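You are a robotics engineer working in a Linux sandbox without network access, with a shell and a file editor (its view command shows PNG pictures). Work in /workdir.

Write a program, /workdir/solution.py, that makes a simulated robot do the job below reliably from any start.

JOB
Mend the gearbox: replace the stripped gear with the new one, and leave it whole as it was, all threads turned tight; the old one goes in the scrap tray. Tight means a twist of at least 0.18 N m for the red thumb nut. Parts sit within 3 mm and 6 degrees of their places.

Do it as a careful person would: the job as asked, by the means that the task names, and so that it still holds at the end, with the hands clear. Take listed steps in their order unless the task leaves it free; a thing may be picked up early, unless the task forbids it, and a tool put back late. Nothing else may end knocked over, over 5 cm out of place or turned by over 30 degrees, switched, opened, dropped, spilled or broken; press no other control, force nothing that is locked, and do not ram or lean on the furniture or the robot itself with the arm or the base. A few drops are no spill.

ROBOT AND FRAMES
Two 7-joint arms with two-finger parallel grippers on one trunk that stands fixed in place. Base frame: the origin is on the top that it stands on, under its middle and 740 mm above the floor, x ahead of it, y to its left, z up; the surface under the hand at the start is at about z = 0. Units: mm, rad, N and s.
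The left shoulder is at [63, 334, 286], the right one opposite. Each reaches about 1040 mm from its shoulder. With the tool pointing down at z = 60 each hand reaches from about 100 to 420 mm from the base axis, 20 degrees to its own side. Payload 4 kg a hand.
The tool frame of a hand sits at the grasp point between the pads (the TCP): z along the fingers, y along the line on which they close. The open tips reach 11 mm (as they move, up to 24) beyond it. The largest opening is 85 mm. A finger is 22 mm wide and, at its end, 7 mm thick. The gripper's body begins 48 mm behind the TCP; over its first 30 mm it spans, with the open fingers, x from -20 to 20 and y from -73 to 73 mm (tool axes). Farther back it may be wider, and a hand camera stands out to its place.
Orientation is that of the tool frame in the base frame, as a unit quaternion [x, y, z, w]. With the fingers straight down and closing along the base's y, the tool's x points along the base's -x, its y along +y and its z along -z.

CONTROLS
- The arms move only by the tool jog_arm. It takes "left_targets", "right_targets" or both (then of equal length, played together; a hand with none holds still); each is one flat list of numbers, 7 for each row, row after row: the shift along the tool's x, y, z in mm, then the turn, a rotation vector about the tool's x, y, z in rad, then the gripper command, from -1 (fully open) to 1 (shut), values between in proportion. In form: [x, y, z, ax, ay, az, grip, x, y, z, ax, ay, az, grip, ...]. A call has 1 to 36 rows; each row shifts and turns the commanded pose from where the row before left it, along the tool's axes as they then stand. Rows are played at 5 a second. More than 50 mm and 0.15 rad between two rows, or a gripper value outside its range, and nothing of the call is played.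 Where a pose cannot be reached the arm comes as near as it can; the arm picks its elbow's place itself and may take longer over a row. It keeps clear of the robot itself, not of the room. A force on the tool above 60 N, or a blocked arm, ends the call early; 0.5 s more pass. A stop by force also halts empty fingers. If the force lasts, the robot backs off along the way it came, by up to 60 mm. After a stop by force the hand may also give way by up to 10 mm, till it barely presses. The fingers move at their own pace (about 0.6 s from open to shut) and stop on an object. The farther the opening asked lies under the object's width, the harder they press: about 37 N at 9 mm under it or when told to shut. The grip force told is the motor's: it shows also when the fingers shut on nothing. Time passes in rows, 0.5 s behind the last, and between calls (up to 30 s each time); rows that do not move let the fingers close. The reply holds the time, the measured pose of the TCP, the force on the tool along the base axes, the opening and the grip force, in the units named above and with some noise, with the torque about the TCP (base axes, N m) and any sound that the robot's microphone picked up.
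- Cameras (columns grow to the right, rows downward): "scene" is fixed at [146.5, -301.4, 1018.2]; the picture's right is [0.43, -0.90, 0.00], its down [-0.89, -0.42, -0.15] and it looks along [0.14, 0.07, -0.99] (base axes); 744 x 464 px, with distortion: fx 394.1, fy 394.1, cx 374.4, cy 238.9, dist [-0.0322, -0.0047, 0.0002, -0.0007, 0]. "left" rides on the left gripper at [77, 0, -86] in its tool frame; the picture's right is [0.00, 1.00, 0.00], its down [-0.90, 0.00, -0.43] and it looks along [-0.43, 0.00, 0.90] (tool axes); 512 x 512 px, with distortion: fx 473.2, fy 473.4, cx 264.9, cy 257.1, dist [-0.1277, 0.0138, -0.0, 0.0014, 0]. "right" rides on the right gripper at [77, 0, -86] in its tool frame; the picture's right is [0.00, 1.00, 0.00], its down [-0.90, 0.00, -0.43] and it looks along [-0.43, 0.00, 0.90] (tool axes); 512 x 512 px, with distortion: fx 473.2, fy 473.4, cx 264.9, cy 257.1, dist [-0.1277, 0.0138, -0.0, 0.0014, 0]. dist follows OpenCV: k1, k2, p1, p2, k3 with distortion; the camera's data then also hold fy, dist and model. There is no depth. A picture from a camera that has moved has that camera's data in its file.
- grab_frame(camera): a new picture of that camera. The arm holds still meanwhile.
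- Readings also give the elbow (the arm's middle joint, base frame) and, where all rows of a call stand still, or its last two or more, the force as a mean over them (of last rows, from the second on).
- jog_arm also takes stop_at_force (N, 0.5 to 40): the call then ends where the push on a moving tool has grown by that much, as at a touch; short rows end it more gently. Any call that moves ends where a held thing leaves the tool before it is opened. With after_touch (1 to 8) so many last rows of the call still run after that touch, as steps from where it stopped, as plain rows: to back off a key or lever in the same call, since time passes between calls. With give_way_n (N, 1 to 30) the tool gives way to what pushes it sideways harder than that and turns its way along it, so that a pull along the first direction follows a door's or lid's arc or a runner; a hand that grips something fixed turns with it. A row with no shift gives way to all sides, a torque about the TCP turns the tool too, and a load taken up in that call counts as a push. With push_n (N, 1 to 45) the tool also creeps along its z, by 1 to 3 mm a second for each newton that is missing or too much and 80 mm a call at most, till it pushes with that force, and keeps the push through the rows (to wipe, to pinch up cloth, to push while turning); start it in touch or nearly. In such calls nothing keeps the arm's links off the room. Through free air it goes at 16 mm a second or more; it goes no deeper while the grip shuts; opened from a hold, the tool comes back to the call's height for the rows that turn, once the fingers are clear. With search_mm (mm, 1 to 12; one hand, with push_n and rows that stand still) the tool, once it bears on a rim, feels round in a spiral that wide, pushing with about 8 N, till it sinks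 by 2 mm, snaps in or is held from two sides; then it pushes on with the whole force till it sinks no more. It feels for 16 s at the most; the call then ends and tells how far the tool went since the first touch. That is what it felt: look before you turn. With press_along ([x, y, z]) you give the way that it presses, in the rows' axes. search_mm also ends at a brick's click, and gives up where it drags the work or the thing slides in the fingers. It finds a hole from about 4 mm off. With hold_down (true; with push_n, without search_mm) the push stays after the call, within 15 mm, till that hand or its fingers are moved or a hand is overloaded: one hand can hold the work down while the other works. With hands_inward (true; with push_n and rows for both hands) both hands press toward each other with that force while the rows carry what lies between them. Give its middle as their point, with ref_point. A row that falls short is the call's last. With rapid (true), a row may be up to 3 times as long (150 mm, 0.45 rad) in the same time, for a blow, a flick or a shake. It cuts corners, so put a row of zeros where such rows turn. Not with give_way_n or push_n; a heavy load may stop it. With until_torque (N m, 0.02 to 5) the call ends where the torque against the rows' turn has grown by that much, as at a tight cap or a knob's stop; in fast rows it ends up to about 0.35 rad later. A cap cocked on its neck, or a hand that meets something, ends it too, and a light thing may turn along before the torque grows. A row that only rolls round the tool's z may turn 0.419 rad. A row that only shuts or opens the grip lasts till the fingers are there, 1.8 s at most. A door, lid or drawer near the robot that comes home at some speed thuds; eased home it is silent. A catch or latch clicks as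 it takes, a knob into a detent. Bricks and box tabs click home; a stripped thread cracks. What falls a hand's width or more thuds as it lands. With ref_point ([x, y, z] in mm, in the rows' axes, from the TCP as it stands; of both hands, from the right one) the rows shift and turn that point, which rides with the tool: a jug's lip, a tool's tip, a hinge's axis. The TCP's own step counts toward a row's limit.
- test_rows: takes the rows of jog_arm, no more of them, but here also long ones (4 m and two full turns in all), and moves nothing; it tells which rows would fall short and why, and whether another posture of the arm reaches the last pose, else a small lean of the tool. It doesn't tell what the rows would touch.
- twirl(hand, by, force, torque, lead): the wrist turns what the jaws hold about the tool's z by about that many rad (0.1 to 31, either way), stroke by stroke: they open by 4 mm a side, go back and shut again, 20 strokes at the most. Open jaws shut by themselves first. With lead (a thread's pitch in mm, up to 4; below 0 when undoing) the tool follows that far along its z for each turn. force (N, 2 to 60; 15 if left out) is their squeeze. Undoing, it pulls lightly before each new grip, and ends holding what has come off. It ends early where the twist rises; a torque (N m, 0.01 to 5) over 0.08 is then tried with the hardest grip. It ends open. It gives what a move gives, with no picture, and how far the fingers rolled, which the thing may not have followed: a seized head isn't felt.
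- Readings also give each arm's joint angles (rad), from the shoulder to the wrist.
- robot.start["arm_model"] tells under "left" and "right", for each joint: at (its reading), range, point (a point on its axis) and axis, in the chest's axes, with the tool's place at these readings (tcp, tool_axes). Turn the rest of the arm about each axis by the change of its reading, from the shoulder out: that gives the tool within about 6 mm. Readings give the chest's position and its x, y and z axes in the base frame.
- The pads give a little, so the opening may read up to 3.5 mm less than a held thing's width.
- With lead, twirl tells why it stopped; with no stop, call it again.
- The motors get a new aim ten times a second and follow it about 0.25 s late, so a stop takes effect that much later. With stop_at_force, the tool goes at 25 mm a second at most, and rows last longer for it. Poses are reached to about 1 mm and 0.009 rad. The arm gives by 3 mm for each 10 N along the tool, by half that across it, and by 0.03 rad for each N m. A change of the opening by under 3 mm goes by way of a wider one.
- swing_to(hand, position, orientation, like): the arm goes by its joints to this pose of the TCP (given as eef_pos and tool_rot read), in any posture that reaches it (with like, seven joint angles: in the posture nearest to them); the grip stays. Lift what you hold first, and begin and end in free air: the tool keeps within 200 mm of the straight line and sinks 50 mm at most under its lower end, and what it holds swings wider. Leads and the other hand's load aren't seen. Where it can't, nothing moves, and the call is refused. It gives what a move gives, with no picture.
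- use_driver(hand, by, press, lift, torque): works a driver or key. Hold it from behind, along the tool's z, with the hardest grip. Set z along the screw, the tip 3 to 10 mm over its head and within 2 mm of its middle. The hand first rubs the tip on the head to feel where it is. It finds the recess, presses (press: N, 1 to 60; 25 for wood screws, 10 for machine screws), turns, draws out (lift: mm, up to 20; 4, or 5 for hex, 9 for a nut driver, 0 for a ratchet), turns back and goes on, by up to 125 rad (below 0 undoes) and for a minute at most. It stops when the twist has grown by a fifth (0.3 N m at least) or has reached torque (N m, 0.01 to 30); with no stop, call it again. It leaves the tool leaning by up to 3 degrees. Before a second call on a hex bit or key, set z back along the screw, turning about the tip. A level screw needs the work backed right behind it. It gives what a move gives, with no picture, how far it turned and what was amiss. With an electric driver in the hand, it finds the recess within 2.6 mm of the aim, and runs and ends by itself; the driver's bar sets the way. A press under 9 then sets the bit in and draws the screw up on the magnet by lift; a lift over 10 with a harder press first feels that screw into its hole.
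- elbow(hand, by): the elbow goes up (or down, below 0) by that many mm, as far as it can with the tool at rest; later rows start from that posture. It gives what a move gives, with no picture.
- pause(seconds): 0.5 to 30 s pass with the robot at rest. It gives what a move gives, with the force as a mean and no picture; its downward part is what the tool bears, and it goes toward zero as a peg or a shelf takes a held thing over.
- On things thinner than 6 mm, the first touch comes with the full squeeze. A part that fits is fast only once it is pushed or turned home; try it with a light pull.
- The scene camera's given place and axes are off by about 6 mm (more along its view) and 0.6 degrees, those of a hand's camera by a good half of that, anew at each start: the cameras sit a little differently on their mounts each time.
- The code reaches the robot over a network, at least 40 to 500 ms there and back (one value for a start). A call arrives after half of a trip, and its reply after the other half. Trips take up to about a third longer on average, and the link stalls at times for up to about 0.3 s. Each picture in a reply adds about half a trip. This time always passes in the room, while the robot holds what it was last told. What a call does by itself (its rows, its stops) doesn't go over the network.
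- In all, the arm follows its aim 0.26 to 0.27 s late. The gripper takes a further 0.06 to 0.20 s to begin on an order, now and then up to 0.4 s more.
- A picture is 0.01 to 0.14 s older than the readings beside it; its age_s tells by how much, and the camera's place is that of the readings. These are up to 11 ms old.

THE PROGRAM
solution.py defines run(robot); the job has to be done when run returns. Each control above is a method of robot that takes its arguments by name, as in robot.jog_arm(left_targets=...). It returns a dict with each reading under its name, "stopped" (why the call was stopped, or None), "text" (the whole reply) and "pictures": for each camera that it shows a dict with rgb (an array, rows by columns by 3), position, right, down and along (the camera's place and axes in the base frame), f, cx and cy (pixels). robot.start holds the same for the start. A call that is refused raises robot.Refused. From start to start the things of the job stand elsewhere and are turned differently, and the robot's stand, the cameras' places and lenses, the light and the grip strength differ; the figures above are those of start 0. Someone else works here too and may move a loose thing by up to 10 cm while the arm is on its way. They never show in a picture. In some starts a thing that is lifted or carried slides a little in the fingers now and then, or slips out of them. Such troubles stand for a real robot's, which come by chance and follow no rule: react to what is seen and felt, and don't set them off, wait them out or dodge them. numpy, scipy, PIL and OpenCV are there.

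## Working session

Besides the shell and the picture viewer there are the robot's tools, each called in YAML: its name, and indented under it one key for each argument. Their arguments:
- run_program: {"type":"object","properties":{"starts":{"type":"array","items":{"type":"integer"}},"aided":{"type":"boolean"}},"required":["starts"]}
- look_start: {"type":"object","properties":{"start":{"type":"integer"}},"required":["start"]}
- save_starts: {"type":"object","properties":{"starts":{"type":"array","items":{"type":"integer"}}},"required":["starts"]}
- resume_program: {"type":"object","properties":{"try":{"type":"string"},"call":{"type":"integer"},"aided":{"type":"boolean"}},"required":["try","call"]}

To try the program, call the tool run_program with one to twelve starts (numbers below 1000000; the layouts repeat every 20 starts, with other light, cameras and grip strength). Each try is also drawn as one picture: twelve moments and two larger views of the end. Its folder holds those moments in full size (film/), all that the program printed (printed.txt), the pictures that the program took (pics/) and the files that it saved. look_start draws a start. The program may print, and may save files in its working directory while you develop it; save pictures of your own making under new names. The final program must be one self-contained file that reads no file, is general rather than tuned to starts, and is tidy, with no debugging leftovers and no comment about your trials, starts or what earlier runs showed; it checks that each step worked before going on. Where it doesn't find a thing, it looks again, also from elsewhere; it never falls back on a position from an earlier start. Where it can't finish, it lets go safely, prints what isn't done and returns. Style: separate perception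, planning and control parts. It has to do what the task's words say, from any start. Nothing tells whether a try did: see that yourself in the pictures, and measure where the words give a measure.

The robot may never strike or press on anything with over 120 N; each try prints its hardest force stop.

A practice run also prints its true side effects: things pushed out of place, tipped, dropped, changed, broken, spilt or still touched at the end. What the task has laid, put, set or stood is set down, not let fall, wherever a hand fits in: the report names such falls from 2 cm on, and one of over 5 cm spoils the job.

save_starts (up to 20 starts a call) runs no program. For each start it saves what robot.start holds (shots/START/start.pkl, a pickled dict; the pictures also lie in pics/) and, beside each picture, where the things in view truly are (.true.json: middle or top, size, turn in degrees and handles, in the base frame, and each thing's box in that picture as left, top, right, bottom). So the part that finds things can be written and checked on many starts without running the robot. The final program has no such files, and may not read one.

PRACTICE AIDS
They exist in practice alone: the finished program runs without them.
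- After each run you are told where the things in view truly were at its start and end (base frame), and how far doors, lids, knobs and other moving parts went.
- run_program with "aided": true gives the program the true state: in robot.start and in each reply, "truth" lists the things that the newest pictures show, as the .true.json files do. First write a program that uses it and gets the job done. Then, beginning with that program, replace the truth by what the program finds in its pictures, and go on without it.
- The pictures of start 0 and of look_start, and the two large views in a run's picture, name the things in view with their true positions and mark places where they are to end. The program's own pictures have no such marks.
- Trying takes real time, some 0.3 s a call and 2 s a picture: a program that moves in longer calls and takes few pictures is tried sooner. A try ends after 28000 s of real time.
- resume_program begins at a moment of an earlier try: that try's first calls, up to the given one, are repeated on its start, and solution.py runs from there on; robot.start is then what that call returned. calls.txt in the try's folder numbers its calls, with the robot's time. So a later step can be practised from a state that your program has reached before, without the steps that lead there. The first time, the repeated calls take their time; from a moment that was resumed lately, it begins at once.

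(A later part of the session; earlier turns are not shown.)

```bash
cd /workdir; cat > dev/lib0.py <<'EOF'
import numpy as np, cv2, pickle, json
from scipy.spatial.transform import Rotation as Rot
np.set_printoptions(precision=2, suppress=True, linewidth=200)
def down(yaw):
    """tool pointing down; yaw 0 = camera on the -x side"""
    return Rot.from_euler('z', yaw).as_matrix() @ np.diag([-1., 1, -1])
class Arm:
    def __init__(s, robot, side):
        s.r, s.side = robot, side
        s.take(robot.start); s.grip = -1.0
        s.cp, s.cR = s.p.copy(), s.R.copy()
    def take(s, rep):
        s.rep = rep
        s.p = np.array(rep[s.side+'_eef_pos'], float); s.R = Rot.from_quat(rep[s.side+'_tool_rot']).as_matrix()
        s.f = np.array(rep[s.side+'_ft_force']); s.m = np.array(rep[s.side+'_moment'])
        s.w = rep[s.side+'_gripper_width']; s.q = np.array(rep[s.side+'_joint angles'])
        s.ff = rep[s.side+'_finger_force']
        return rep
    def rows(s, p, R, grip, step=45, turn=0.14, p0=None, R0=None):
        p0 = s.p if p0 is None else p0; R0 = s.R if R0 is None else R0
        d = np.array(p, float) - p0; rv = Rot.from_matrix(R0.T @ R).as_rotvec()
        n = int(max(1, np.ceil(np.linalg.norm(d)/step), np.ceil(np.linalg.norm(rv)/turn)))
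        out = []; Rc = R0
        for i in range(n):
            out.append(list(Rc.T @ d/n) + list(rv/n) + [grip]); Rc = Rc @ Rot.from_rotvec(rv/n).as_matrix()
        return out
    def jog(s, rows, **kw):
        for i in range(0, len(rows), 36):
            rep = s.take(s.r.jog_arm(**{s.side+'_targets': [float(x) for r in rows[i:i+36] for x in r]}, **kw))
            if rep['stopped']: break
        return rep
    def move(s, p, R=None, grip=None, step=45, turn=0.14, **kw):
        R = s.R if R is None else R
        if grip is not None: s.grip = grip
        rep = s.jog(s.rows(p, R, s.grip, step, turn), **kw)
        print('move', s.side, np.array(p,float), 'err', s.p-p, 'rot', Rot.from_matrix(s.R@R.T).as_rotvec()*1000, 'F', s.f, 'w', s.w, 'stop', rep['stopped'], 'q', s.q, 't', rep['t'], list(rep.get('pictures',{})))
        return rep
    def look(s):
        rep = s.take(s.r.grab_frame(camera=s.side)); return rep['pictures'][s.side]
CAM = np.array([77., 0, -86])
def cam_pose(target, dist, yaw, pitch):
    """TCP pose with the camera dist from target, looking pitch rad from vertical toward yaw"""
    R = Rot.from_euler('z', yaw).as_matrix() @ Rot.from_euler('y', -(pitch-0.4445)).as_matrix() @ np.diag([-1., 1, -1])
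    al = R @ np.array([-0.43, 0, 0.903])
    return np.array(target) - dist*al - R @ CAM, R
EOF
cat dev/lib0.py > solution.py; cat >> solution.py <<'EOF'
def run(robot):
    A = Arm(robot, 'right')
    rep=A.move([300,-60,330], down(0)); print(rep['text']); print(rep.keys())
    n=np.array([.94,.34,0]); l=np.array([-.34,.94,0]); up=n*.454+np.array([0,0,.891])
    c=np.array([448,72,133.])
    for a,b in [(0,0)]:
        p,R=cam_pose(c+a*l+b*up,400,0.35,1.1); A.move(p,R); A.look()
    for a,b in [(-120,70),(0,70),(120,70),(120,0),(0,0),(-120,0),(-120,-70),(0,-70),(120,-70)]:
        p,R=cam_pose(c+a*l+b*up,190,0.35,1.0 if b>=0 else 0.75); A.move(p,R); A.look()
    A.move([250,48,260],down(0)); A.look()
    A.move([230,48,170],down(0)); A.look()
    A.move([230,48,120],down(0)); A.look()
    A.move([230,120,120],down(0)); A.look()
    A.move([230,-20,120],down(0)); A.look()
    A.move([230,48,200],down(0))
    p,R=cam_pose([215,48,60],220,0,0.0); A.move(p,R); A.look()
    p,R=cam_pose([215,48,60],240,0,0.9); A.move(p,R); A.look()
    A.move([215,48,200],down(0))
    A.move([215,48,200],down(np.pi/2)); A.look()
EOF
```

```text
(no output)
```

run_program:
  starts: [7]
  aided: true

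```text
start 7: the program crashed; ended at 4 s after 3 calls; force stops 0; side effects: none; picture: runs/002_start7/film.png
truly, at the start (base frame, mm): new gear middle [70.0, 178.0, 10.0], turned -120.0 degrees; green gear middle [215.0, 42.0, 42.0], turned -90.0 degrees; orange output gear middle [215.0, 4.0, 64.0], turned -90.0 degrees; long sleeve middle [215.0, 79.0, 54.0], turned -90.0 degrees; short sleeve middle [215.0, 42.0, 59.0], turned -90.0 degrees; clear gearbox cover middle [215.0, 48.0, 82.0], turned -90.0 degrees; red thumb nut middle [183.0, 140.0, 81.0], turned -90.0 degrees; red thumb nut middle [247.0, 140.0, 81.0], turned -90.0 degrees; red thumb nut middle [215.0, -44.0, 81.0], turned -90.0 degrees; stripped gear middle [217.0, 79.0, 31.0], turned -90.0 degrees; scrap tray top [230.0, -230.0, 4.0], turned -90.0 degrees; leaflet middle [475.0, 82.0, 133.0], turned -70.0 degrees; scrap tray middle [230.0, -230.0, 18.0], turned -90.0 degrees
truly, at the end (base frame, mm): new gear middle [70.0, 178.0, 10.0], turned -120.0 degrees; green gear middle [215.0, 42.0, 42.0], turned -90.0 degrees; orange output gear middle [215.0, 4.0, 64.0], turned -90.0 degrees; long sleeve middle [215.0, 79.0, 54.0], turned -90.0 degrees; short sleeve middle [215.0, 42.0, 59.0], turned -90.0 degrees; clear gearbox cover middle [215.0, 48.0, 82.0], turned -90.0 degrees; red thumb nut middle [183.0, 140.0, 81.0], turned -90.0 degrees; red thumb nut middle [247.0, 140.0, 81.0], turned -90.0 degrees; stripped gear middle [217.0, 79.0, 31.0], turned -90.0 degrees; leaflet middle [475.0, 82.0, 133.0], turned -70.0 degrees; scrap tray middle [230.0, -230.0, 18.0], turned -90.0 degrees
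move right [300. -60. 330.] err [-0.1  0.5 -1.2] rot [ 0. -2.  0.] F [-0.4 -0.6 -0.3] w 85.1 stop None q [ 0.51  0.15 -0.39  1.64  0.06  1.36  2.23] t 1.7 []
t: 1.7
left_eef_pos: [479.8, 255.7, 311.4]
left_tool_rot: [0.001, 1.0, 0.0, 0.0]
left_ft_force: [0.0, 0.3, -0.3]
left_moment: [-0.03, 0.01, 0.04]
left_gripper_width: 85.2
left_finger_force: 0.0
left_joint angles: [-0.354, 0.384, -0.77, 1.482, 0.269, 1.384, 2.714]
left_elbow: [203.1, 390.1, 678.2]
right_eef_pos: [299.9, -59.5, 328.8]
right_tool_rot: [0.0, 1.0, 0.0, 0.001]
right_ft_force: [-0.4, -0.6, -0.3]
right_moment: [0.0, -0.02, 0.01]
right_gripper_width: 85.1
right_finger_force: 0.1
right_joint angles: [0.506, 0.148, -0.393, 1.641, 0.059, 1.363, 2.234]
right_elbow: [115.4, -305.6, 699.8]
right joints allow a turn about the tool's z of: [5.411, -0.873]
chest position: [-0.3, 0.0, 285.9]
chest axes: [[1.0, 0.0, 0.0], [0.0, 1.0, 0.0], [0.0, 0.0, 1.0]]
dict_keys(['stopped', 'text', 't', 'left_eef_pos', 'left_tool_rot', 'left_ft_force', 'left_moment', 'left_gripper_width', 'left_finger_force', 'left_joint angles', 'left_elbow', 'right_eef_pos', 'right_tool_rot', 'right_ft_force', 'right_moment', 'right_gripper_width', 'right_finger_force', 'right_joint angles', 'right_elbow', "right joints allow a turn about the tool's z of", 'chest position', 'chest axes', 'truth', 'pictures'])
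move right [219.68 -11.34 293.26] err [0.42 0.64 0.64] rot [ 0.17 -2.1   0.26] F [ 0.2 -0.3 -0.4] w 85.1 stop None q [ 0.85 -0.01 -0.77  2.14  0.79  0.95  1.42] t 3.6 []
Traceback (most recent call last):
  File "solution.py", line 52, in run
    p,R=cam_pose(c+a*l+b*up,400,0.35,1.1); A.move(p,R); A.look()
                                                        ~~~~~~^^
  File "solution.py", line 39, in look
    rep = s.take(s.r.grab_frame(camera=s.side)); return rep['pictures'][s.side]
  File "solution.py", line 14, in take
    s.p = np.array(rep[s.side+'_eef_pos'], float); s.R = Rot.from_quat(rep[s.side+'_tool_rot']).as_matrix()
                   ~~~^^^^^^^^^^^^^^^^^^^
KeyError: 'right_eef_pos'
```

```bash
cd /workdir; sed -i "s/rep = s.take(s.r.grab_frame(camera=s.side)); return/rep = s.r.grab_frame(camera=s.side); s.lastlook=rep; return/" dev/lib0.py solution.py; echo "    print(A.lastlook['text'], A.lastlook.keys())" >> solution.py; ls -R runs
```

```text
runs:
002_start7

runs/002_start7:
calls.txt
film
film.png
pics
printed.txt
solution.py

runs/002_start7/film:
00_0s.png
01_0s.png
02_0s.png
03_0s.png
04_0s.png
05_0s.png
06_4s.png
07_4s.png
08_4s.png
09_4s.png
10_4s.png
11_4s.png

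runs/002_start7/pics:
000_left.json
000_left.png
000_right.json
000_right.png
000_scene.json
000_scene.png
003_right.json
003_right.png
```

run_program:
  starts: [7]
  aided: true

```text
start 7: the program ran to its end; ended at 38 s after 39 calls; force stops 0; side effects: none; picture: runs/003_start7/film.png
truly, at the start (base frame, mm): new gear middle [70.0, 178.0, 10.0], turned -120.0 degrees; green gear middle [215.0, 42.0, 42.0], turned -90.0 degrees; orange output gear middle [215.0, 4.0, 64.0], turned -90.0 degrees; long sleeve middle [215.0, 79.0, 54.0], turned -90.0 degrees; short sleeve middle [215.0, 42.0, 59.0], turned -90.0 degrees; clear gearbox cover middle [215.0, 48.0, 82.0], turned -90.0 degrees; red thumb nut middle [183.0, 140.0, 81.0], turned -90.0 degrees; red thumb nut middle [247.0, 140.0, 81.0], turned -90.0 degrees; red thumb nut middle [215.0, -44.0, 81.0], turned -90.0 degrees; stripped gear middle [217.0, 79.0, 31.0], turned -90.0 degrees; scrap tray top [230.0, -230.0, 4.0], turned -90.0 degrees; leaflet middle [475.0, 82.0, 133.0], turned -70.0 degrees; scrap tray middle [230.0, -230.0, 18.0], turned -90.0 degrees
truly, at the end (base frame, mm): new gear middle [70.0, 178.0, 10.0], turned -120.0 degrees; green gear middle [215.0, 42.0, 42.0], turned -90.0 degrees; orange output gear middle [215.0, 4.0, 64.0], turned -90.0 degrees; short sleeve middle [215.0, 42.0, 59.0], turned -90.0 degrees; clear gearbox cover middle [215.0, 48.0, 82.0], turned -90.0 degrees; red thumb nut middle [183.0, 140.0, 81.0], turned -90.0 degrees; red thumb nut middle [247.0, 140.0, 81.0], turned -90.0 degrees; red thumb nut middle [215.0, -44.0, 81.0], turned -90.0 degrees; stripped gear middle [217.0, 79.0, 31.0], turned -90.0 degrees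; scrap tray top [230.0, -230.0, 4.0], turned -90.0 degrees; leaflet middle [475.0, 82.0, 133.0], turned -70.0 degrees; scrap tray middle [230.0, -230.0, 18.0], turned -90.0 degrees
-1.26  1.64  1.68] rot [-0.35 -0.05  3.1 ] F [ 0.1 -0.4  1.2] w 85.1 stop None q [ 0.79  0.39 -0.34  1.94  0.95  0.61  1.68] t 12.6 []
move right [442.66 -57.64 203.22] err [ 0.04 -1.06 -0.62] rot [ 1.27  0.24 -2.58] F [ 0.2 -0.2 -0.3] w 85.1 stop None q [ 0.48  0.26 -0.32  2.14  0.92  0.38  1.91] t 14.0 []
move right [430.54 -61.97 150.82] err [-0.84  0.47  0.38] rot [-2.16 -2.81 -2.52] F [-0.2 -0.1 -0.2] w 85.1 stop None q [ 0.32  0.43 -0.5   2.    0.64  0.56  2.22] t 15.2 []
move right [389.74  50.83 150.82] err [ 0.26 -1.23  1.28] rot [ 0.79 -0.28  2.02] F [0.2 0.8 0.7] w 85.1 stop None q [ 0.63  0.53 -0.47  1.83  0.68  0.7   1.98] t 17.4 []
move right [348.94 163.63 150.82] err [ 0.66  0.37 -3.02] rot [-5.84  4.88 -1.01] F [-0.3  1.5 -0.4] w 85.1 stop None q [ 0.88  0.69 -0.46  1.54  0.69  0.89  1.85] t 18.8 []
move right [250.  48. 260.] err [-1.  -1.1  1. ] rot [ 6. -2.  4.] F [0.3 0.1 0.7] w 85.1 stop None q [ 0.68  0.37 -0.59  1.63  0.21  1.2   1.83] t 21.0 []
move right [230.  48. 170.] err [ 1.  0. -1.] rot [-4.  0. -6.] F [-0.8 -0.1 -0.8] w 85.1 stop None q [ 0.75  0.48 -0.55  1.81  0.3   0.95  1.7 ] t 22.5 []
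move right [230.  48. 120.] err [-1.4  0.8 -0.2] rot [0. 0. 2.] F [ 0.  -0.4  0.5] w 85.1 stop None q [ 0.79  0.55 -0.52  1.88  0.37  0.81  1.64] t 23.7 []
move right [230. 120. 120.] err [ 1.2 -0.4 -0.3] rot [-2.  0.  2.] F [-0.2 -0.4  0.5] w 85.1 stop None q [ 0.89  0.67 -0.5   1.64  0.39  0.93  1.61] t 24.9 []
move right [230. -20. 120.] err [-1.3  0.5  0.5] rot [ 0. -2.  2.] F [-0.3  0.1  1. ] w 85.1 stop None q [ 0.66  0.45 -0.54  2.07  0.35  0.71  1.72] t 27.3 []
move right [230.  48. 200.] err [0.8 0.1 0.3] rot [ 4.  6. -6.] F [-0.7  0.   0. ] w 85.1 stop None q [ 0.71  0.43 -0.6   1.76  0.27  1.03  1.73] t 28.7 []
move right [247.55  48.   169.28] err [0.65 0.8  1.02] rot [ 1.51 -4.99 -2.39] F [ 0.2 -0.7 -0.4] w 85.1 stop None q [ 0.47  0.71 -0.66  1.57  0.03  1.21  2.07] t 30.2 []
move right [133.97  48.   165.87] err [-0.37 -1.2  -1.67] rot [-2.4   1.45  1.5 ] F [-0.2 -0.4  0.5] w 85.1 stop None q [ 1.63  0.41 -0.13  1.98  0.63  0.95  0.96] t 32.4 []
move right [215.  48. 200.] err [0.3 1.1 0.9] rot [-2.  0.  2.] F [-0.1 -0.1 -0.8] w 85.1 stop None q [ 0.81  0.41 -0.51  1.77  0.23  1.02  1.74] t 34.3 []
move right [215.  48. 200.] err [-0.4 -0.1 -0.1] rot [5.66 2.83 2.83] F [ 0.9  0.1 -0.6] w 85.1 stop None q [ 0.48  0.57 -1.05  1.78  0.55  1.11  3.01] t 37.4 []
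taken dict_keys(['stopped', 'text', 'taken', 'truth', 'pictures'])
```

```bash
cd /workdir; cat > dev/sheet.py <<'EOF'
import sys,cv2,numpy as np,glob,os
out=sys.argv[1]; cols=int(sys.argv[2]); sc=float(sys.argv[3]); fs=sys.argv[4:]
ims=[]
for f in fs:
    i=cv2.imread(f); 
    if not ims: H,W=i.shape[:2]
    i=cv2.resize(i,(int(W*sc),int(H*sc)),interpolation=cv2.INTER_CUBIC if sc>1 else cv2.INTER_AREA)
    cv2.putText(i,os.path.basename(f)[:-4],(4,16),0,.5,(0,255,255),1); ims.append(i)
while len(ims)%cols: ims.append(ims[0]*0)
cv2.imwrite(out,np.vstack([np.hstack(ims[r:r+cols]) for r in range(0,len(ims),cols)]))
EOF
ls runs/003_start7/pics; cat runs/003_start7/calls.txt | head -8; cd runs/003_start7/pics; f=($(ls 0*right.png)); python3 ../../../dev/sheet.py ../../../dev/a.png 3 1.2 ${f[@]:2:9};  python3 ../../../dev/sheet.py ../../../dev/b.png 3 1.2 ${f[1]} ${f[@]:11:8}
```

```text
000_left.json
000_left.png
000_right.json
000_right.png
000_scene.json
000_scene.png
003_right.json
003_right.png
006_right.json
006_right.png
008_right.json
008_right.png
010_right.json
010_right.png
012_right.json
012_right.png
015_right.json
015_right.png
017_right.json
017_right.png
019_right.json
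019_right.png
021_right.json
021_right.png
024_right.json
024_right.png
026_right.json
026_right.png
028_right.json
028_right.png
030_right.json
030_right.png
033_right.json
033_right.png
035_right.json
035_right.png
039_right.json
039_right.png
041_right.json
041_right.png
045_right.json
045_right.png
1 1.7 s jog_arm
2 3.6 s jog_arm
3 3.7 s grab_frame
4 5.6 s jog_arm
5 5.7 s grab_frame
6 7.0 s jog_arm
7 7.1 s grab_frame
8 9.2 s jog_arm
```

View /workdir/dev/a.png

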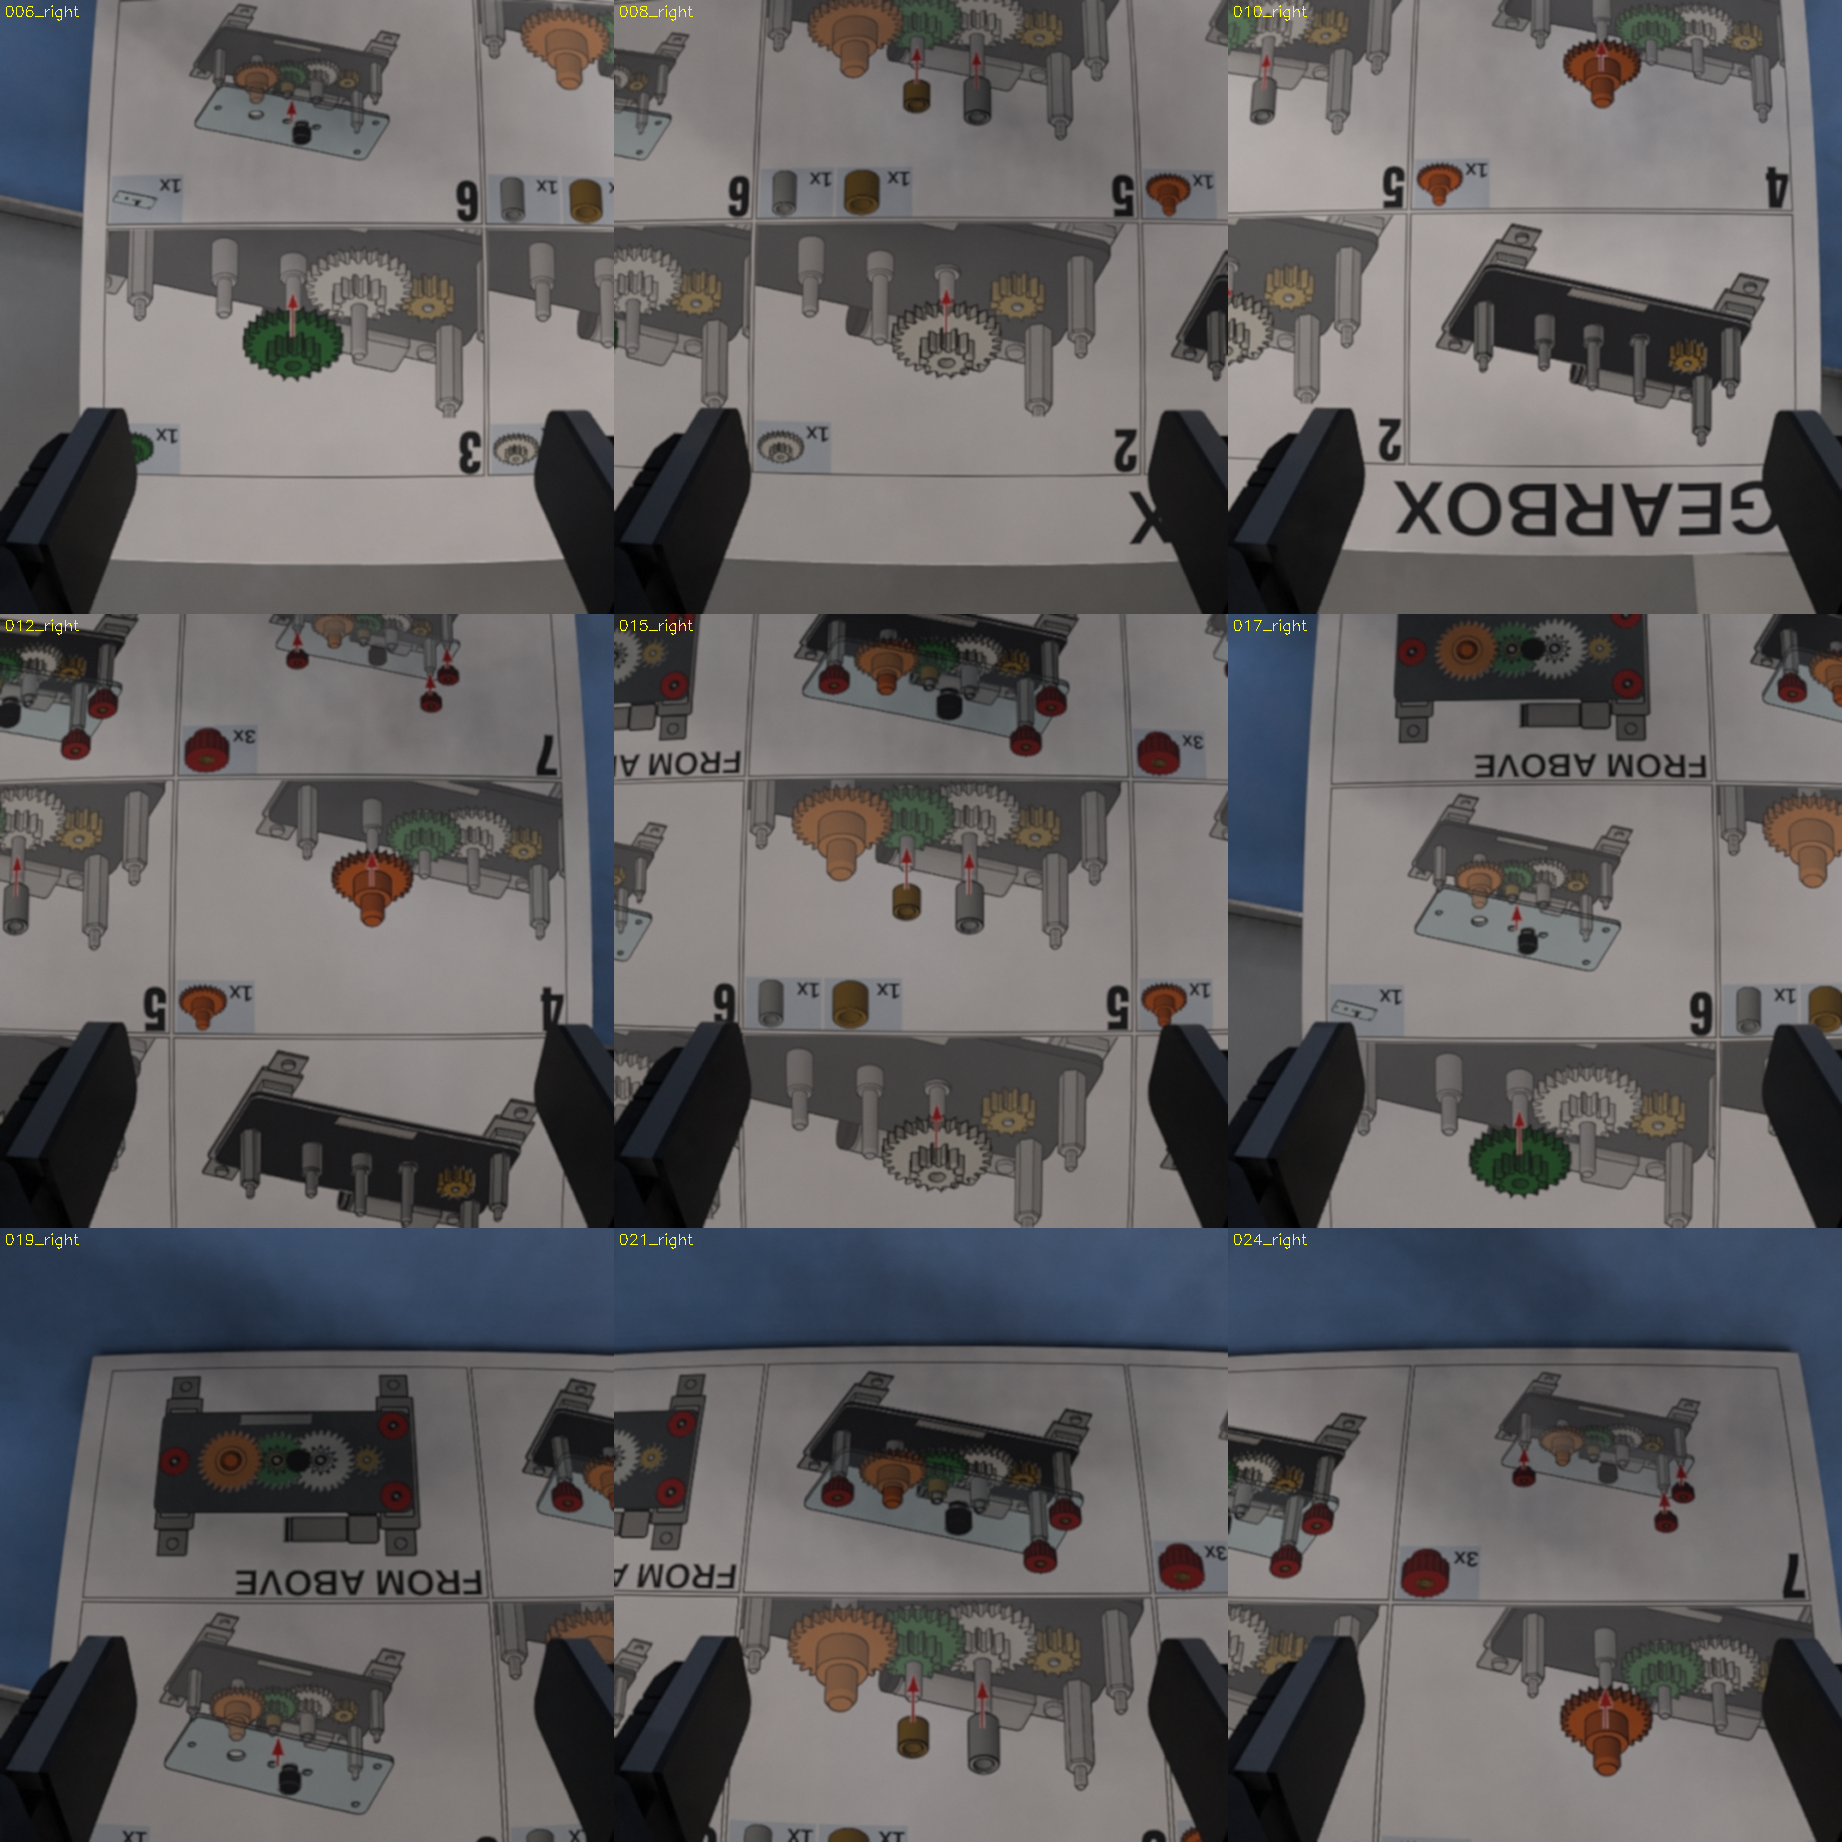

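View /workdir/dev/b.png

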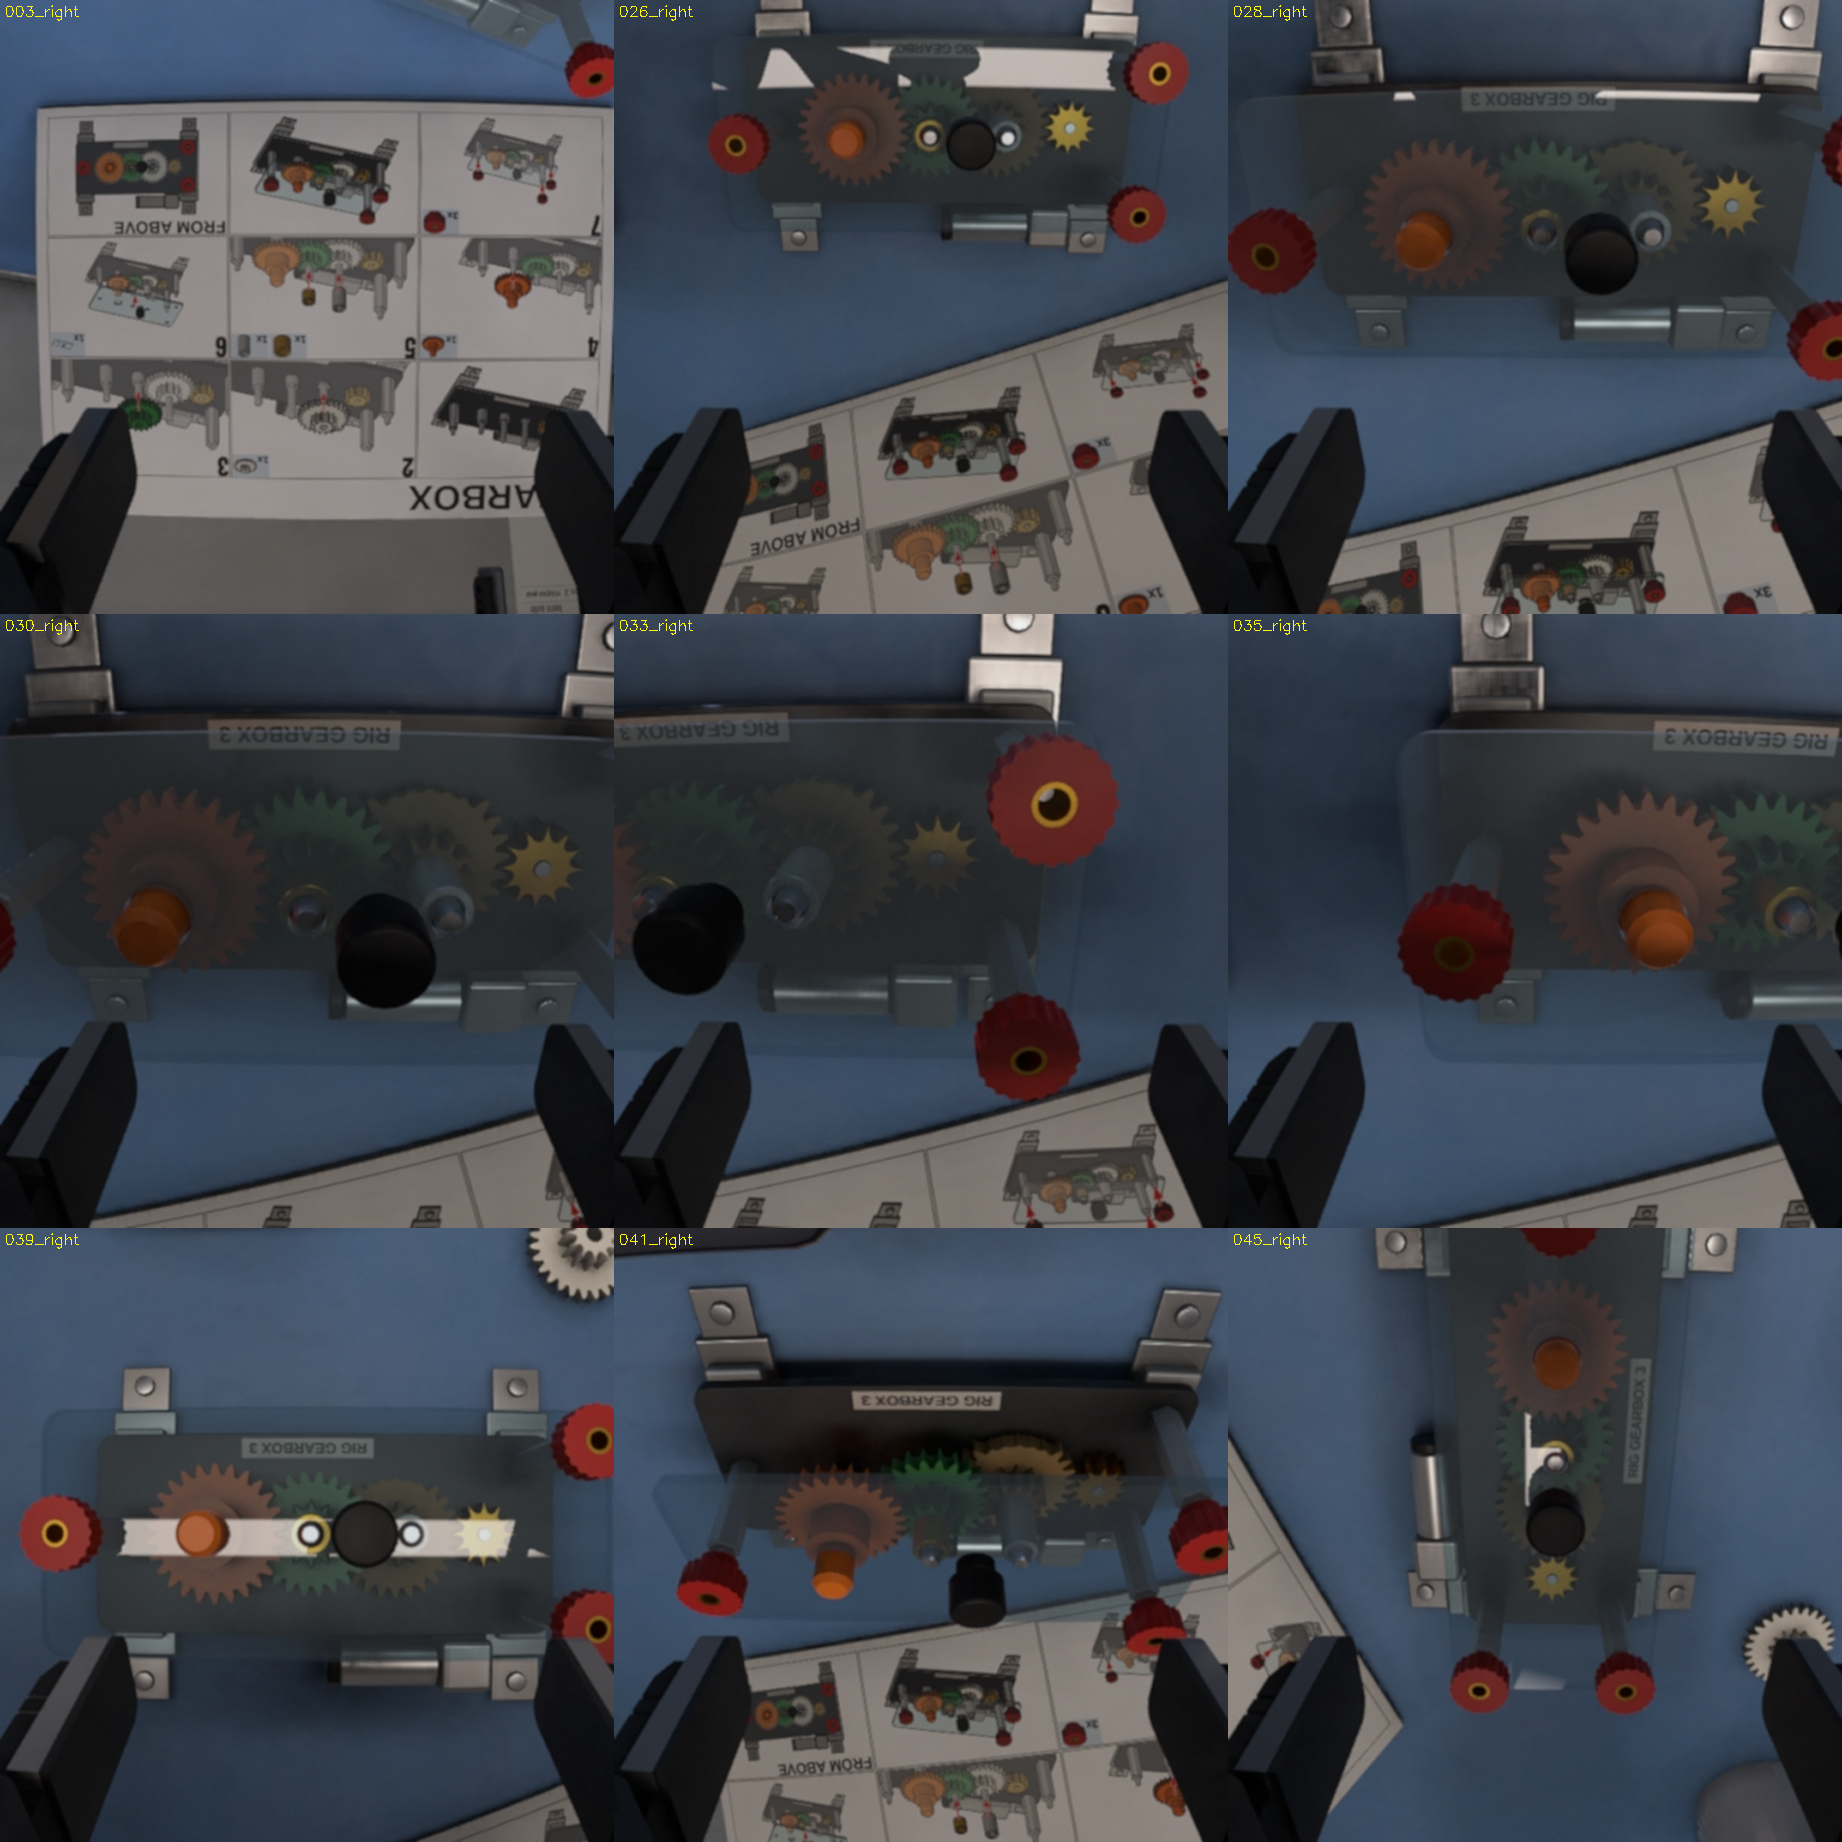

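```bash
cd /workdir; python3 -c "
import json,pickle,numpy as np
for i in range(20):
    s=pickle.load(open(f'shots/{i}/start.pkl','rb'))
    m=s['arm_model']
    print(i,m['left']['point'][:2],m['right']['point'][:2],m['left']['axis'][0],m['right']['axis'][0],m['right']['range'][3],s['left_joint angles'],s['right_joint angles'])
"; cat runs/003_start7/printed.txt | tail -22 | cut -c1-200
```

```text
0 [[60.0, 330.0, -128.3], [63.4, 334.2, 0.0]] [[60.0, -330.0, -128.3], [59.5, -335.3, 0.0]] [0.0, 0.0, -1.0] [0.0, 0.0, 1.0] [0.03491, 2.53073] [0.681, 0.696, -0.374, 0.684, 0.243, 1.791, 2.222] [-0.098, 0.372, 0.639, 1.339, -0.22, 1.499, -2.423]
1 [[60.0, 330.0, -128.3], [62.9, 334.5, 0.0]] [[60.0, -330.0, -128.3], [58.6, -335.2, 0.0]] [0.0, 0.0, -1.0] [0.0, 0.0, 1.0] [0.03491, 2.53073] [0.578, 0.782, -0.206, 0.785, 0.145, 1.585, 2.419] [-0.264, 0.449, 0.504, 1.386, -0.216, 1.361, -2.372]
2 [[60.0, 330.0, -128.3], [64.6, 327.2, 0.0]] [[60.0, -330.0, -128.3], [62.6, -334.7, 0.0]] [0.0, 0.0, -1.0] [0.0, 0.0, 1.0] [0.03491, 2.53073] [2.119, -0.595, 1.248, 1.765, 0.56, 1.587, 2.218] [0.504, 0.227, -0.236, 1.515, 0.054, 1.405, 2.4]
3 [[60.0, 330.0, -128.3], [63.1, 334.4, 0.0]] [[60.0, -330.0, -128.3], [64.0, -333.6, 0.0]] [0.0, 0.0, -1.0] [0.0, 0.0, 1.0] [0.03491, 2.53073] [0.618, 0.56, -0.218, 0.871, 0.117, 1.721, 2.356] [0.84, 0.38, 1.553, 1.812, -0.391, 1.34, -2.335]
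4 [[60.0, 330.0, -128.3], [63.1, 334.4, 0.0]] [[60.0, -330.0, -128.3], [62.1, -334.9, 0.0]] [0.0, 0.0, -1.0] [0.0, 0.0, 1.0] [0.03491, 2.53073] [0.609, 0.548, -0.211, 0.892, 0.11, 1.712, 2.368] [0.408, 0.29, 1.011, 1.726, -0.257, 1.269, -2.48]
5 [[60.0, 330.0, -128.3], [64.4, 333.1, 0.0]] [[60.0, -330.0, -128.3], [59.6, -335.4, 0.0]] [0.0, 0.0, -1.0] [0.0, 0.0, 1.0] [0.03491, 2.53073] [0.944, 0.471, 0.072, 1.004, -0.033, 1.669, 2.258] [-0.082, 0.265, 0.614, 1.581, -0.155, 1.346, -2.426]
6 [[60.0, 330.0, -128.3], [63.3, 334.2, 0.0]] [[60.0, -330.0, -128.3], [58.7, -335.2, 0.0]] [0.0, 0.0, -1.0] [0.0, 0.0, 1.0] [0.03491, 2.53073] [0.661, 0.789, -0.01, 0.747, 0.007, 1.604, 2.473] [-0.248, 0.072, 0.375, 1.578, -0.026, 1.497, -2.517]
7 [[60.0, 330.0, -128.3], [58.1, 335.0, 0.0]] [[60.0, -330.0, -128.3], [62.0, -335.0, 0.0]] [0.0, 0.0, -1.0] [0.0, 0.0, 1.0] [0.03491, 2.53073] [-0.356, 0.382, -0.77, 1.484, 0.267, 1.384, 2.714] [0.375, 0.389, -0.29, 1.307, 0.108, 1.459, 2.485]
8 [[60.0, 330.0, -128.3], [63.8, 333.8, 0.0]] [[60.0, -330.0, -128.3], [60.1, -335.4, 0.0]] [0.0, 0.0, -1.0] [0.0, 0.0, 1.0] [0.03491, 2.53073] [0.784, 0.609, 0.058, 0.77, -0.033, 1.763, 2.398] [0.01, 0.188, 0.609, 1.524, -0.108, 1.464, -2.541]
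9 [[60.0, 330.0, -128.3], [64.7, 327.4, 0.0]] [[60.0, -330.0, -128.3], [63.6, -334.0, 0.0]] [0.0, 0.0, -1.0] [0.0, 0.0, 1.0] [0.03491, 2.53073] [2.073, -0.775, 1.351, 1.599, 0.761, 1.703, 2.461] [0.744, 0.293, -0.023, 1.318, 0.007, 1.531, 2.377]
10 [[60.0, 330.0, -128.3], [60.6, 335.3, 0.0]] [[60.0, -330.0, -128.3], [63.6, -334.0, 0.0]] [0.0, 0.0, -1.0] [0.0, 0.0, 1.0] [0.03491, 2.53073] [0.113, 0.124, 0.55, 1.522, -0.065, 1.515, -2.705] [0.74, 0.323, -0.051, 1.405, 0.016, 1.414, 2.351]
11 [[60.0, 330.0, -128.3], [63.6, 334.0, 0.0]] [[60.0, -330.0, -128.3], [60.2, -335.4, 0.0]] [0.0, 0.0, -1.0] [0.0, 0.0, 1.0] [0.03491, 2.53073] [0.744, 0.597, -0.019, 0.792, 0.01, 1.752, 2.384] [0.038, 0.145, 0.618, 1.716, -0.087, 1.309, -2.545]
12 [[60.0, 330.0, -128.3], [64.0, 326.4, 0.0]] [[60.0, -330.0, -128.3], [59.8, -335.4, 0.0]] [0.0, 0.0, -1.0] [0.0, 0.0, 1.0] [0.03491, 2.53073] [2.316, -0.674, 1.342, 1.777, 0.654, 1.548, 2.091] [-0.037, 0.351, -0.717, 1.447, 0.23, 1.429, 2.459]
13 [[60.0, 330.0, -128.3], [59.6, 335.4, 0.0]] [[60.0, -330.0, -128.3], [63.9, -333.7, 0.0]] [0.0, 0.0, -1.0] [0.0, 0.0, 1.0] [0.03491, 2.53073] [-0.066, 0.318, 0.595, 1.606, -0.183, 1.276, -2.45] [0.819, 0.661, 0.009, 0.993, -0.005, 1.487, 2.33]
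14 [[60.0, 330.0, -128.3], [63.7, 333.9, 0.0]] [[60.0, -330.0, -128.3], [59.5, -335.3, 0.0]] [0.0, 0.0, -1.0] [0.0, 0.0, 1.0] [0.03491, 2.53073] [0.752, 0.571, 0.044, 0.838, -0.024, 1.733, 2.423] [-0.098, 0.38, 0.609, 1.431, -0.218, 1.396, -2.431]
15 [[60.0, 330.0, -128.3], [64.1, 333.5, 0.0]] [[60.0, -330.0, -128.3], [59.3, -335.3, 0.0]] [0.0, 0.0, -1.0] [0.0, 0.0, 1.0] [0.03491, 2.53073] [0.859, 0.665, 0.086, 0.892, -0.052, 1.587, 2.351] [-0.131, 0.077, 0.464, 1.658, -0.035, 1.415, -2.543]
16 [[60.0, 330.0, -128.3], [61.3, 335.2, 0.0]] [[60.0, -330.0, -128.3], [64.0, -333.6, 0.0]] [0.0, 0.0, -1.0] [0.0, 0.0, 1.0] [0.03491, 2.53073] [0.251, 0.23, 0.808, 1.464, -0.166, 1.517, -2.59] [0.836, 0.394, 0.009, 1.389, -0.003, 1.356, 2.316]
17 [[60.0, 330.0, -128.3], [63.8, 326.2, 0.0]] [[60.0, -330.0, -128.3], [61.3, -335.2, 0.0]] [0.0, 0.0, -1.0] [0.0, 0.0, 1.0] [0.03491, 2.53073] [2.361, -0.738, 1.503, 1.597, 0.738, 1.597, 2.283] [0.239, 0.152, -0.452, 1.501, 0.066, 1.504, 2.45]
18 [[60.0, 330.0, -128.3], [56.4, 334.0, 0.0]] [[60.0, -330.0, -128.3], [62.4, -334.8, 0.0]] [0.0, 0.0, -1.0] [0.0, 0.0, 1.0] [0.03491, 2.53073] [-0.73, 0.482, -1.246, 1.576, 0.461, 1.417, 2.588] [0.471, 0.223, -0.271, 1.504, 0.059, 1.421, 2.396]
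19 [[60.0, 330.0, -128.3], [62.8, 334.6, 0.0]] [[60.0, -330.0, -128.3], [62.2, -334.9, 0.0]] [0.0, 0.0, -1.0] [0.0, 0.0, 1.0] [0.03491, 2.53073] [0.543, 0.452, 1.012, 1.564, -0.391, 1.344, -2.628] [0.424, 0.393, -0.246, 1.168, 0.093, 1.59, 2.489]
dict_keys(['stopped', 'text', 't', 'left_eef_pos', 'left_tool_rot', 'left_ft_force', 'left_moment', 'left_gripper_width', 'left_finger_force', 'left_joint angles', 'left_elbow', 'right_eef_pos', 'righ
move right [219.68 -11.34 293.26] err [0.42 0.64 0.64] rot [ 0.17 -2.1   0.26] F [ 0.2 -0.3 -0.4] w 85.1 stop None q [ 0.85 -0.01 -0.77  2.14  0.79  0.95  1.42] t 3.6 []
move right [472.53 -46.84 265.59] err [-0.73 -2.26 -0.59] rot [2.76 4.41 4.37] F [-0.4 -0.1  0. ] w 85.1 stop None q [ 0.36  0.21 -0.41  1.94  0.56  0.55  2.33] t 5.6 []
move right [431.73  65.96 265.59] err [ 1.07  0.64 -1.29] rot [-4.84  1.67 -4.44] F [ 0.3  0.4 -0.2] w 85.1 stop None q [ 0.7   0.36 -0.4   1.76  0.75  0.75  1.96] t 7.0 []
move right [390.93 178.76 265.59] err [ 0.87 -0.26  1.21] rot [ 0.38 -5.77 -3.41] F [-0.2  0.6  0.1] w 85.1 stop None q [ 0.94  0.53 -0.4   1.49  0.81  0.95  1.81] t 9.2 []
move right [361.06 167.96 203.22] err [-0.06 -0.26 -0.12] rot [3.1  2.52 4.28] F [-1.1 -0.4  0.8] w 85.1 stop None q [ 1.01  0.55 -0.35  1.67  0.92  0.81  1.6 ] t 10.4 []
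move right [401.86  55.16 203.22] err [-1.26  1.64  1.68] rot [-0.35 -0.05  3.1 ] F [ 0.1 -0.4  1.2] w 85.1 stop None q [ 0.79  0.39 -0.34  1.94  0.95  0.61  1.68] t 12.6 []
move right [442.66 -57.64 203.22] err [ 0.04 -1.06 -0.62] rot [ 1.27  0.24 -2.58] F [ 0.2 -0.2 -0.3] w 85.1 stop None q [ 0.48  0.26 -0.32  2.14  0.92  0.38  1.91] t 14.0 []
move right [430.54 -61.97 150.82] err [-0.84  0.47  0.38] rot [-2.16 -2.81 -2.52] F [-0.2 -0.1 -0.2] w 85.1 stop None q [ 0.32  0.43 -0.5   2.    0.64  0.56  2.22] t 15.2 []
move right [389.74  50.83 150.82] err [ 0.26 -1.23  1.28] rot [ 0.79 -0.28  2.02] F [0.2 0.8 0.7] w 85.1 stop None q [ 0.63  0.53 -0.47  1.83  0.68  0.7   1.98] t 17.4 []
move right [348.94 163.63 150.82] err [ 0.66  0.37 -3.02] rot [-5.84  4.88 -1.01] F [-0.3  1.5 -0.4] w 85.1 stop None q [ 0.88  0.69 -0.46  1.54  0.69  0.89  1.85] t 18.8 []
move right [250.  48. 260.] err [-1.  -1.1  1. ] rot [ 6. -2.  4.] F [0.3 0.1 0.7] w 85.1 stop None q [ 0.68  0.37 -0.59  1.63  0.21  1.2   1.83] t 21.0 []
move right [230.  48. 170.] err [ 1.  0. -1.] rot [-4.  0. -6.] F [-0.8 -0.1 -0.8] w 85.1 stop None q [ 0.75  0.48 -0.55  1.81  0.3   0.95  1.7 ] t 22.5 []
move right [230.  48. 120.] err [-1.4  0.8 -0.2] rot [0. 0. 2.] F [ 0.  -0.4  0.5] w 85.1 stop None q [ 0.79  0.55 -0.52  1.88  0.37  0.81  1.64] t 23.7 []
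move right [230. 120. 120.] err [ 1.2 -0.4 -0.3] rot [-2.  0.  2.] F [-0.2 -0.4  0.5] w 85.1 stop None q [ 0.89  0.67 -0.5   1.64  0.39  0.93  1.61] t 24.9 []
move right [230. -20. 120.] err [-1.3  0.5  0.5] rot [ 0. -2.  2.] F [-0.3  0.1  1. ] w 85.1 stop None q [ 0.66  0.45 -0.54  2.07  0.35  0.71  1.72] t 27.3 []
move right [230.  48. 200.] err [0.8 0.1 0.3] rot [ 4.  6. -6.] F [-0.7  0.   0. ] w 85.1 stop None q [ 0.71  0.43 -0.6   1.76  0.27  1.03  1.73] t 28.7 []
move right [247.55  48.   169.28] err [0.65 0.8  1.02] rot [ 1.51 -4.99 -2.39] F [ 0.2 -0.7 -0.4] w 85.1 stop None q [ 0.47  0.71 -0.66  1.57  0.03  1.21  2.07] t 30.2 []
move right [133.97  48.   165.87] err [-0.37 -1.2  -1.67] rot [-2.4   1.45  1.5 ] F [-0.2 -0.4  0.5] w 85.1 stop None q [ 1.63  0.41 -0.13  1.98  0.63  0.95  0.96] t 32.4 []
move right [215.  48. 200.] err [0.3 1.1 0.9] rot [-2.  0.  2.] F [-0.1 -0.1 -0.8] w 85.1 stop None q [ 0.81  0.41 -0.51  1.77  0.23  1.02  1.74] t 34.3 []
move right [215.  48. 200.] err [-0.4 -0.1 -0.1] rot [5.66 2.83 2.83] F [ 0.9  0.1 -0.6] w 85.1 stop None q [ 0.48  0.57 -1.05  1.78  0.55  1.11  3.01] t 37.4 []
taken dict_keys(['stopped', 'text', 'taken', 'truth', 'pictures'])
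```

look_start:
  start: 8

```text
t: 0.0
left_eef_pos: [457.0, -50.5, 381.1]
left_tool_rot: [0.001, 1.0, 0.0, 0.0]
left_ft_force: [1.2, 0.2, -1.1]
left_moment: [0.04, 0.01, 0.02]
left_gripper_width: 85.4
left_finger_force: 0.0
left_joint angles: [0.784, 0.609, 0.058, 0.77, -0.033, 1.763, 2.398]
left_elbow: [235.1, 162.8, 629.7]
right_eef_pos: [403.2, -507.3, 354.9]
right_tool_rot: [0.0, 1.0, 0.0, 0.0]
right_ft_force: [0.6, -0.9, -0.7]
right_moment: [-0.01, -0.01, 0.01]
right_gripper_width: 85.4
right_finger_force: 0.1
right_joint angles: [0.01, 0.188, 0.609, 1.524, -0.108, 1.464, -2.541]
right_elbow: [143.0, -333.8, 697.9]
chest position: [0.1, -0.1, 285.8]
chest axes: [[1.0, -0.0004, 0.0], [0.0004, 1.0, 0.0], [0.0, 0.0, 1.0]]
pictures: runs/004_start8/pics/000_scene.png, runs/004_start8/pics/000_right.png, runs/004_start8/pics/000_left.png
```

View /workdir/runs/003_start7/film.png

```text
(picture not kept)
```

```bash
cd /workdir; cat dev/lib0.py > solution.py; cat >> solution.py <<'EOF'
def brief(rep, side='right'):
    return ' | '.join(l for l in rep['text'].split('\n') if not l.startswith(('left' if side=='right' else 'right','chest')) and 'elbow' not in l)
def g(w): return 1-2*w/85
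def run(robot):
    A = Arm(robot, 'right')
    A.move([215,-44,200], down(0), g(45))
    for i in range(3): A.move([215,-44,200], down(0))
    for i in range(2):
        A.jog([[0,0,0,0,0,0,A.grip]]); print('zero',A.p,A.rep['t'])
    for i in range(5):
        A.jog([[0.3,0,0,0,0,0,A.grip]]); print('x+.3',A.p)
    for i in range(5):
        A.jog([[-0.3,0,0,0,0,0,A.grip]]); print('x-.3',A.p)
    r=robot.test_rows(right_targets=[0,-300,100,0,0,0,0]); print(r)
    r=robot.test_rows(right_targets=[0,50,100,0,0,0,0]); print(r)
    r=robot.test_rows(right_targets=[0,0,0,0,0,-2,0,0,0,0,0,0,-2,0]); print(r)
    A.move([215,-44,130], down(0)); A.look()
    A.move([215,-44,101], down(0)); A.move([215,-44,101], down(0)); A.look()
    A.move(A.p, A.R, g(20)); print(brief(A.rep)); A.look()
    for i in range(3):
        rep=A.take(robot.twirl(hand='right', by=-15, force=30, lead=-1.25)); print(brief(rep)); print([k for k in rep if 'left' not in k and 'right_' not in k])
        A.look()
EOF
```

```text
(no output)
```

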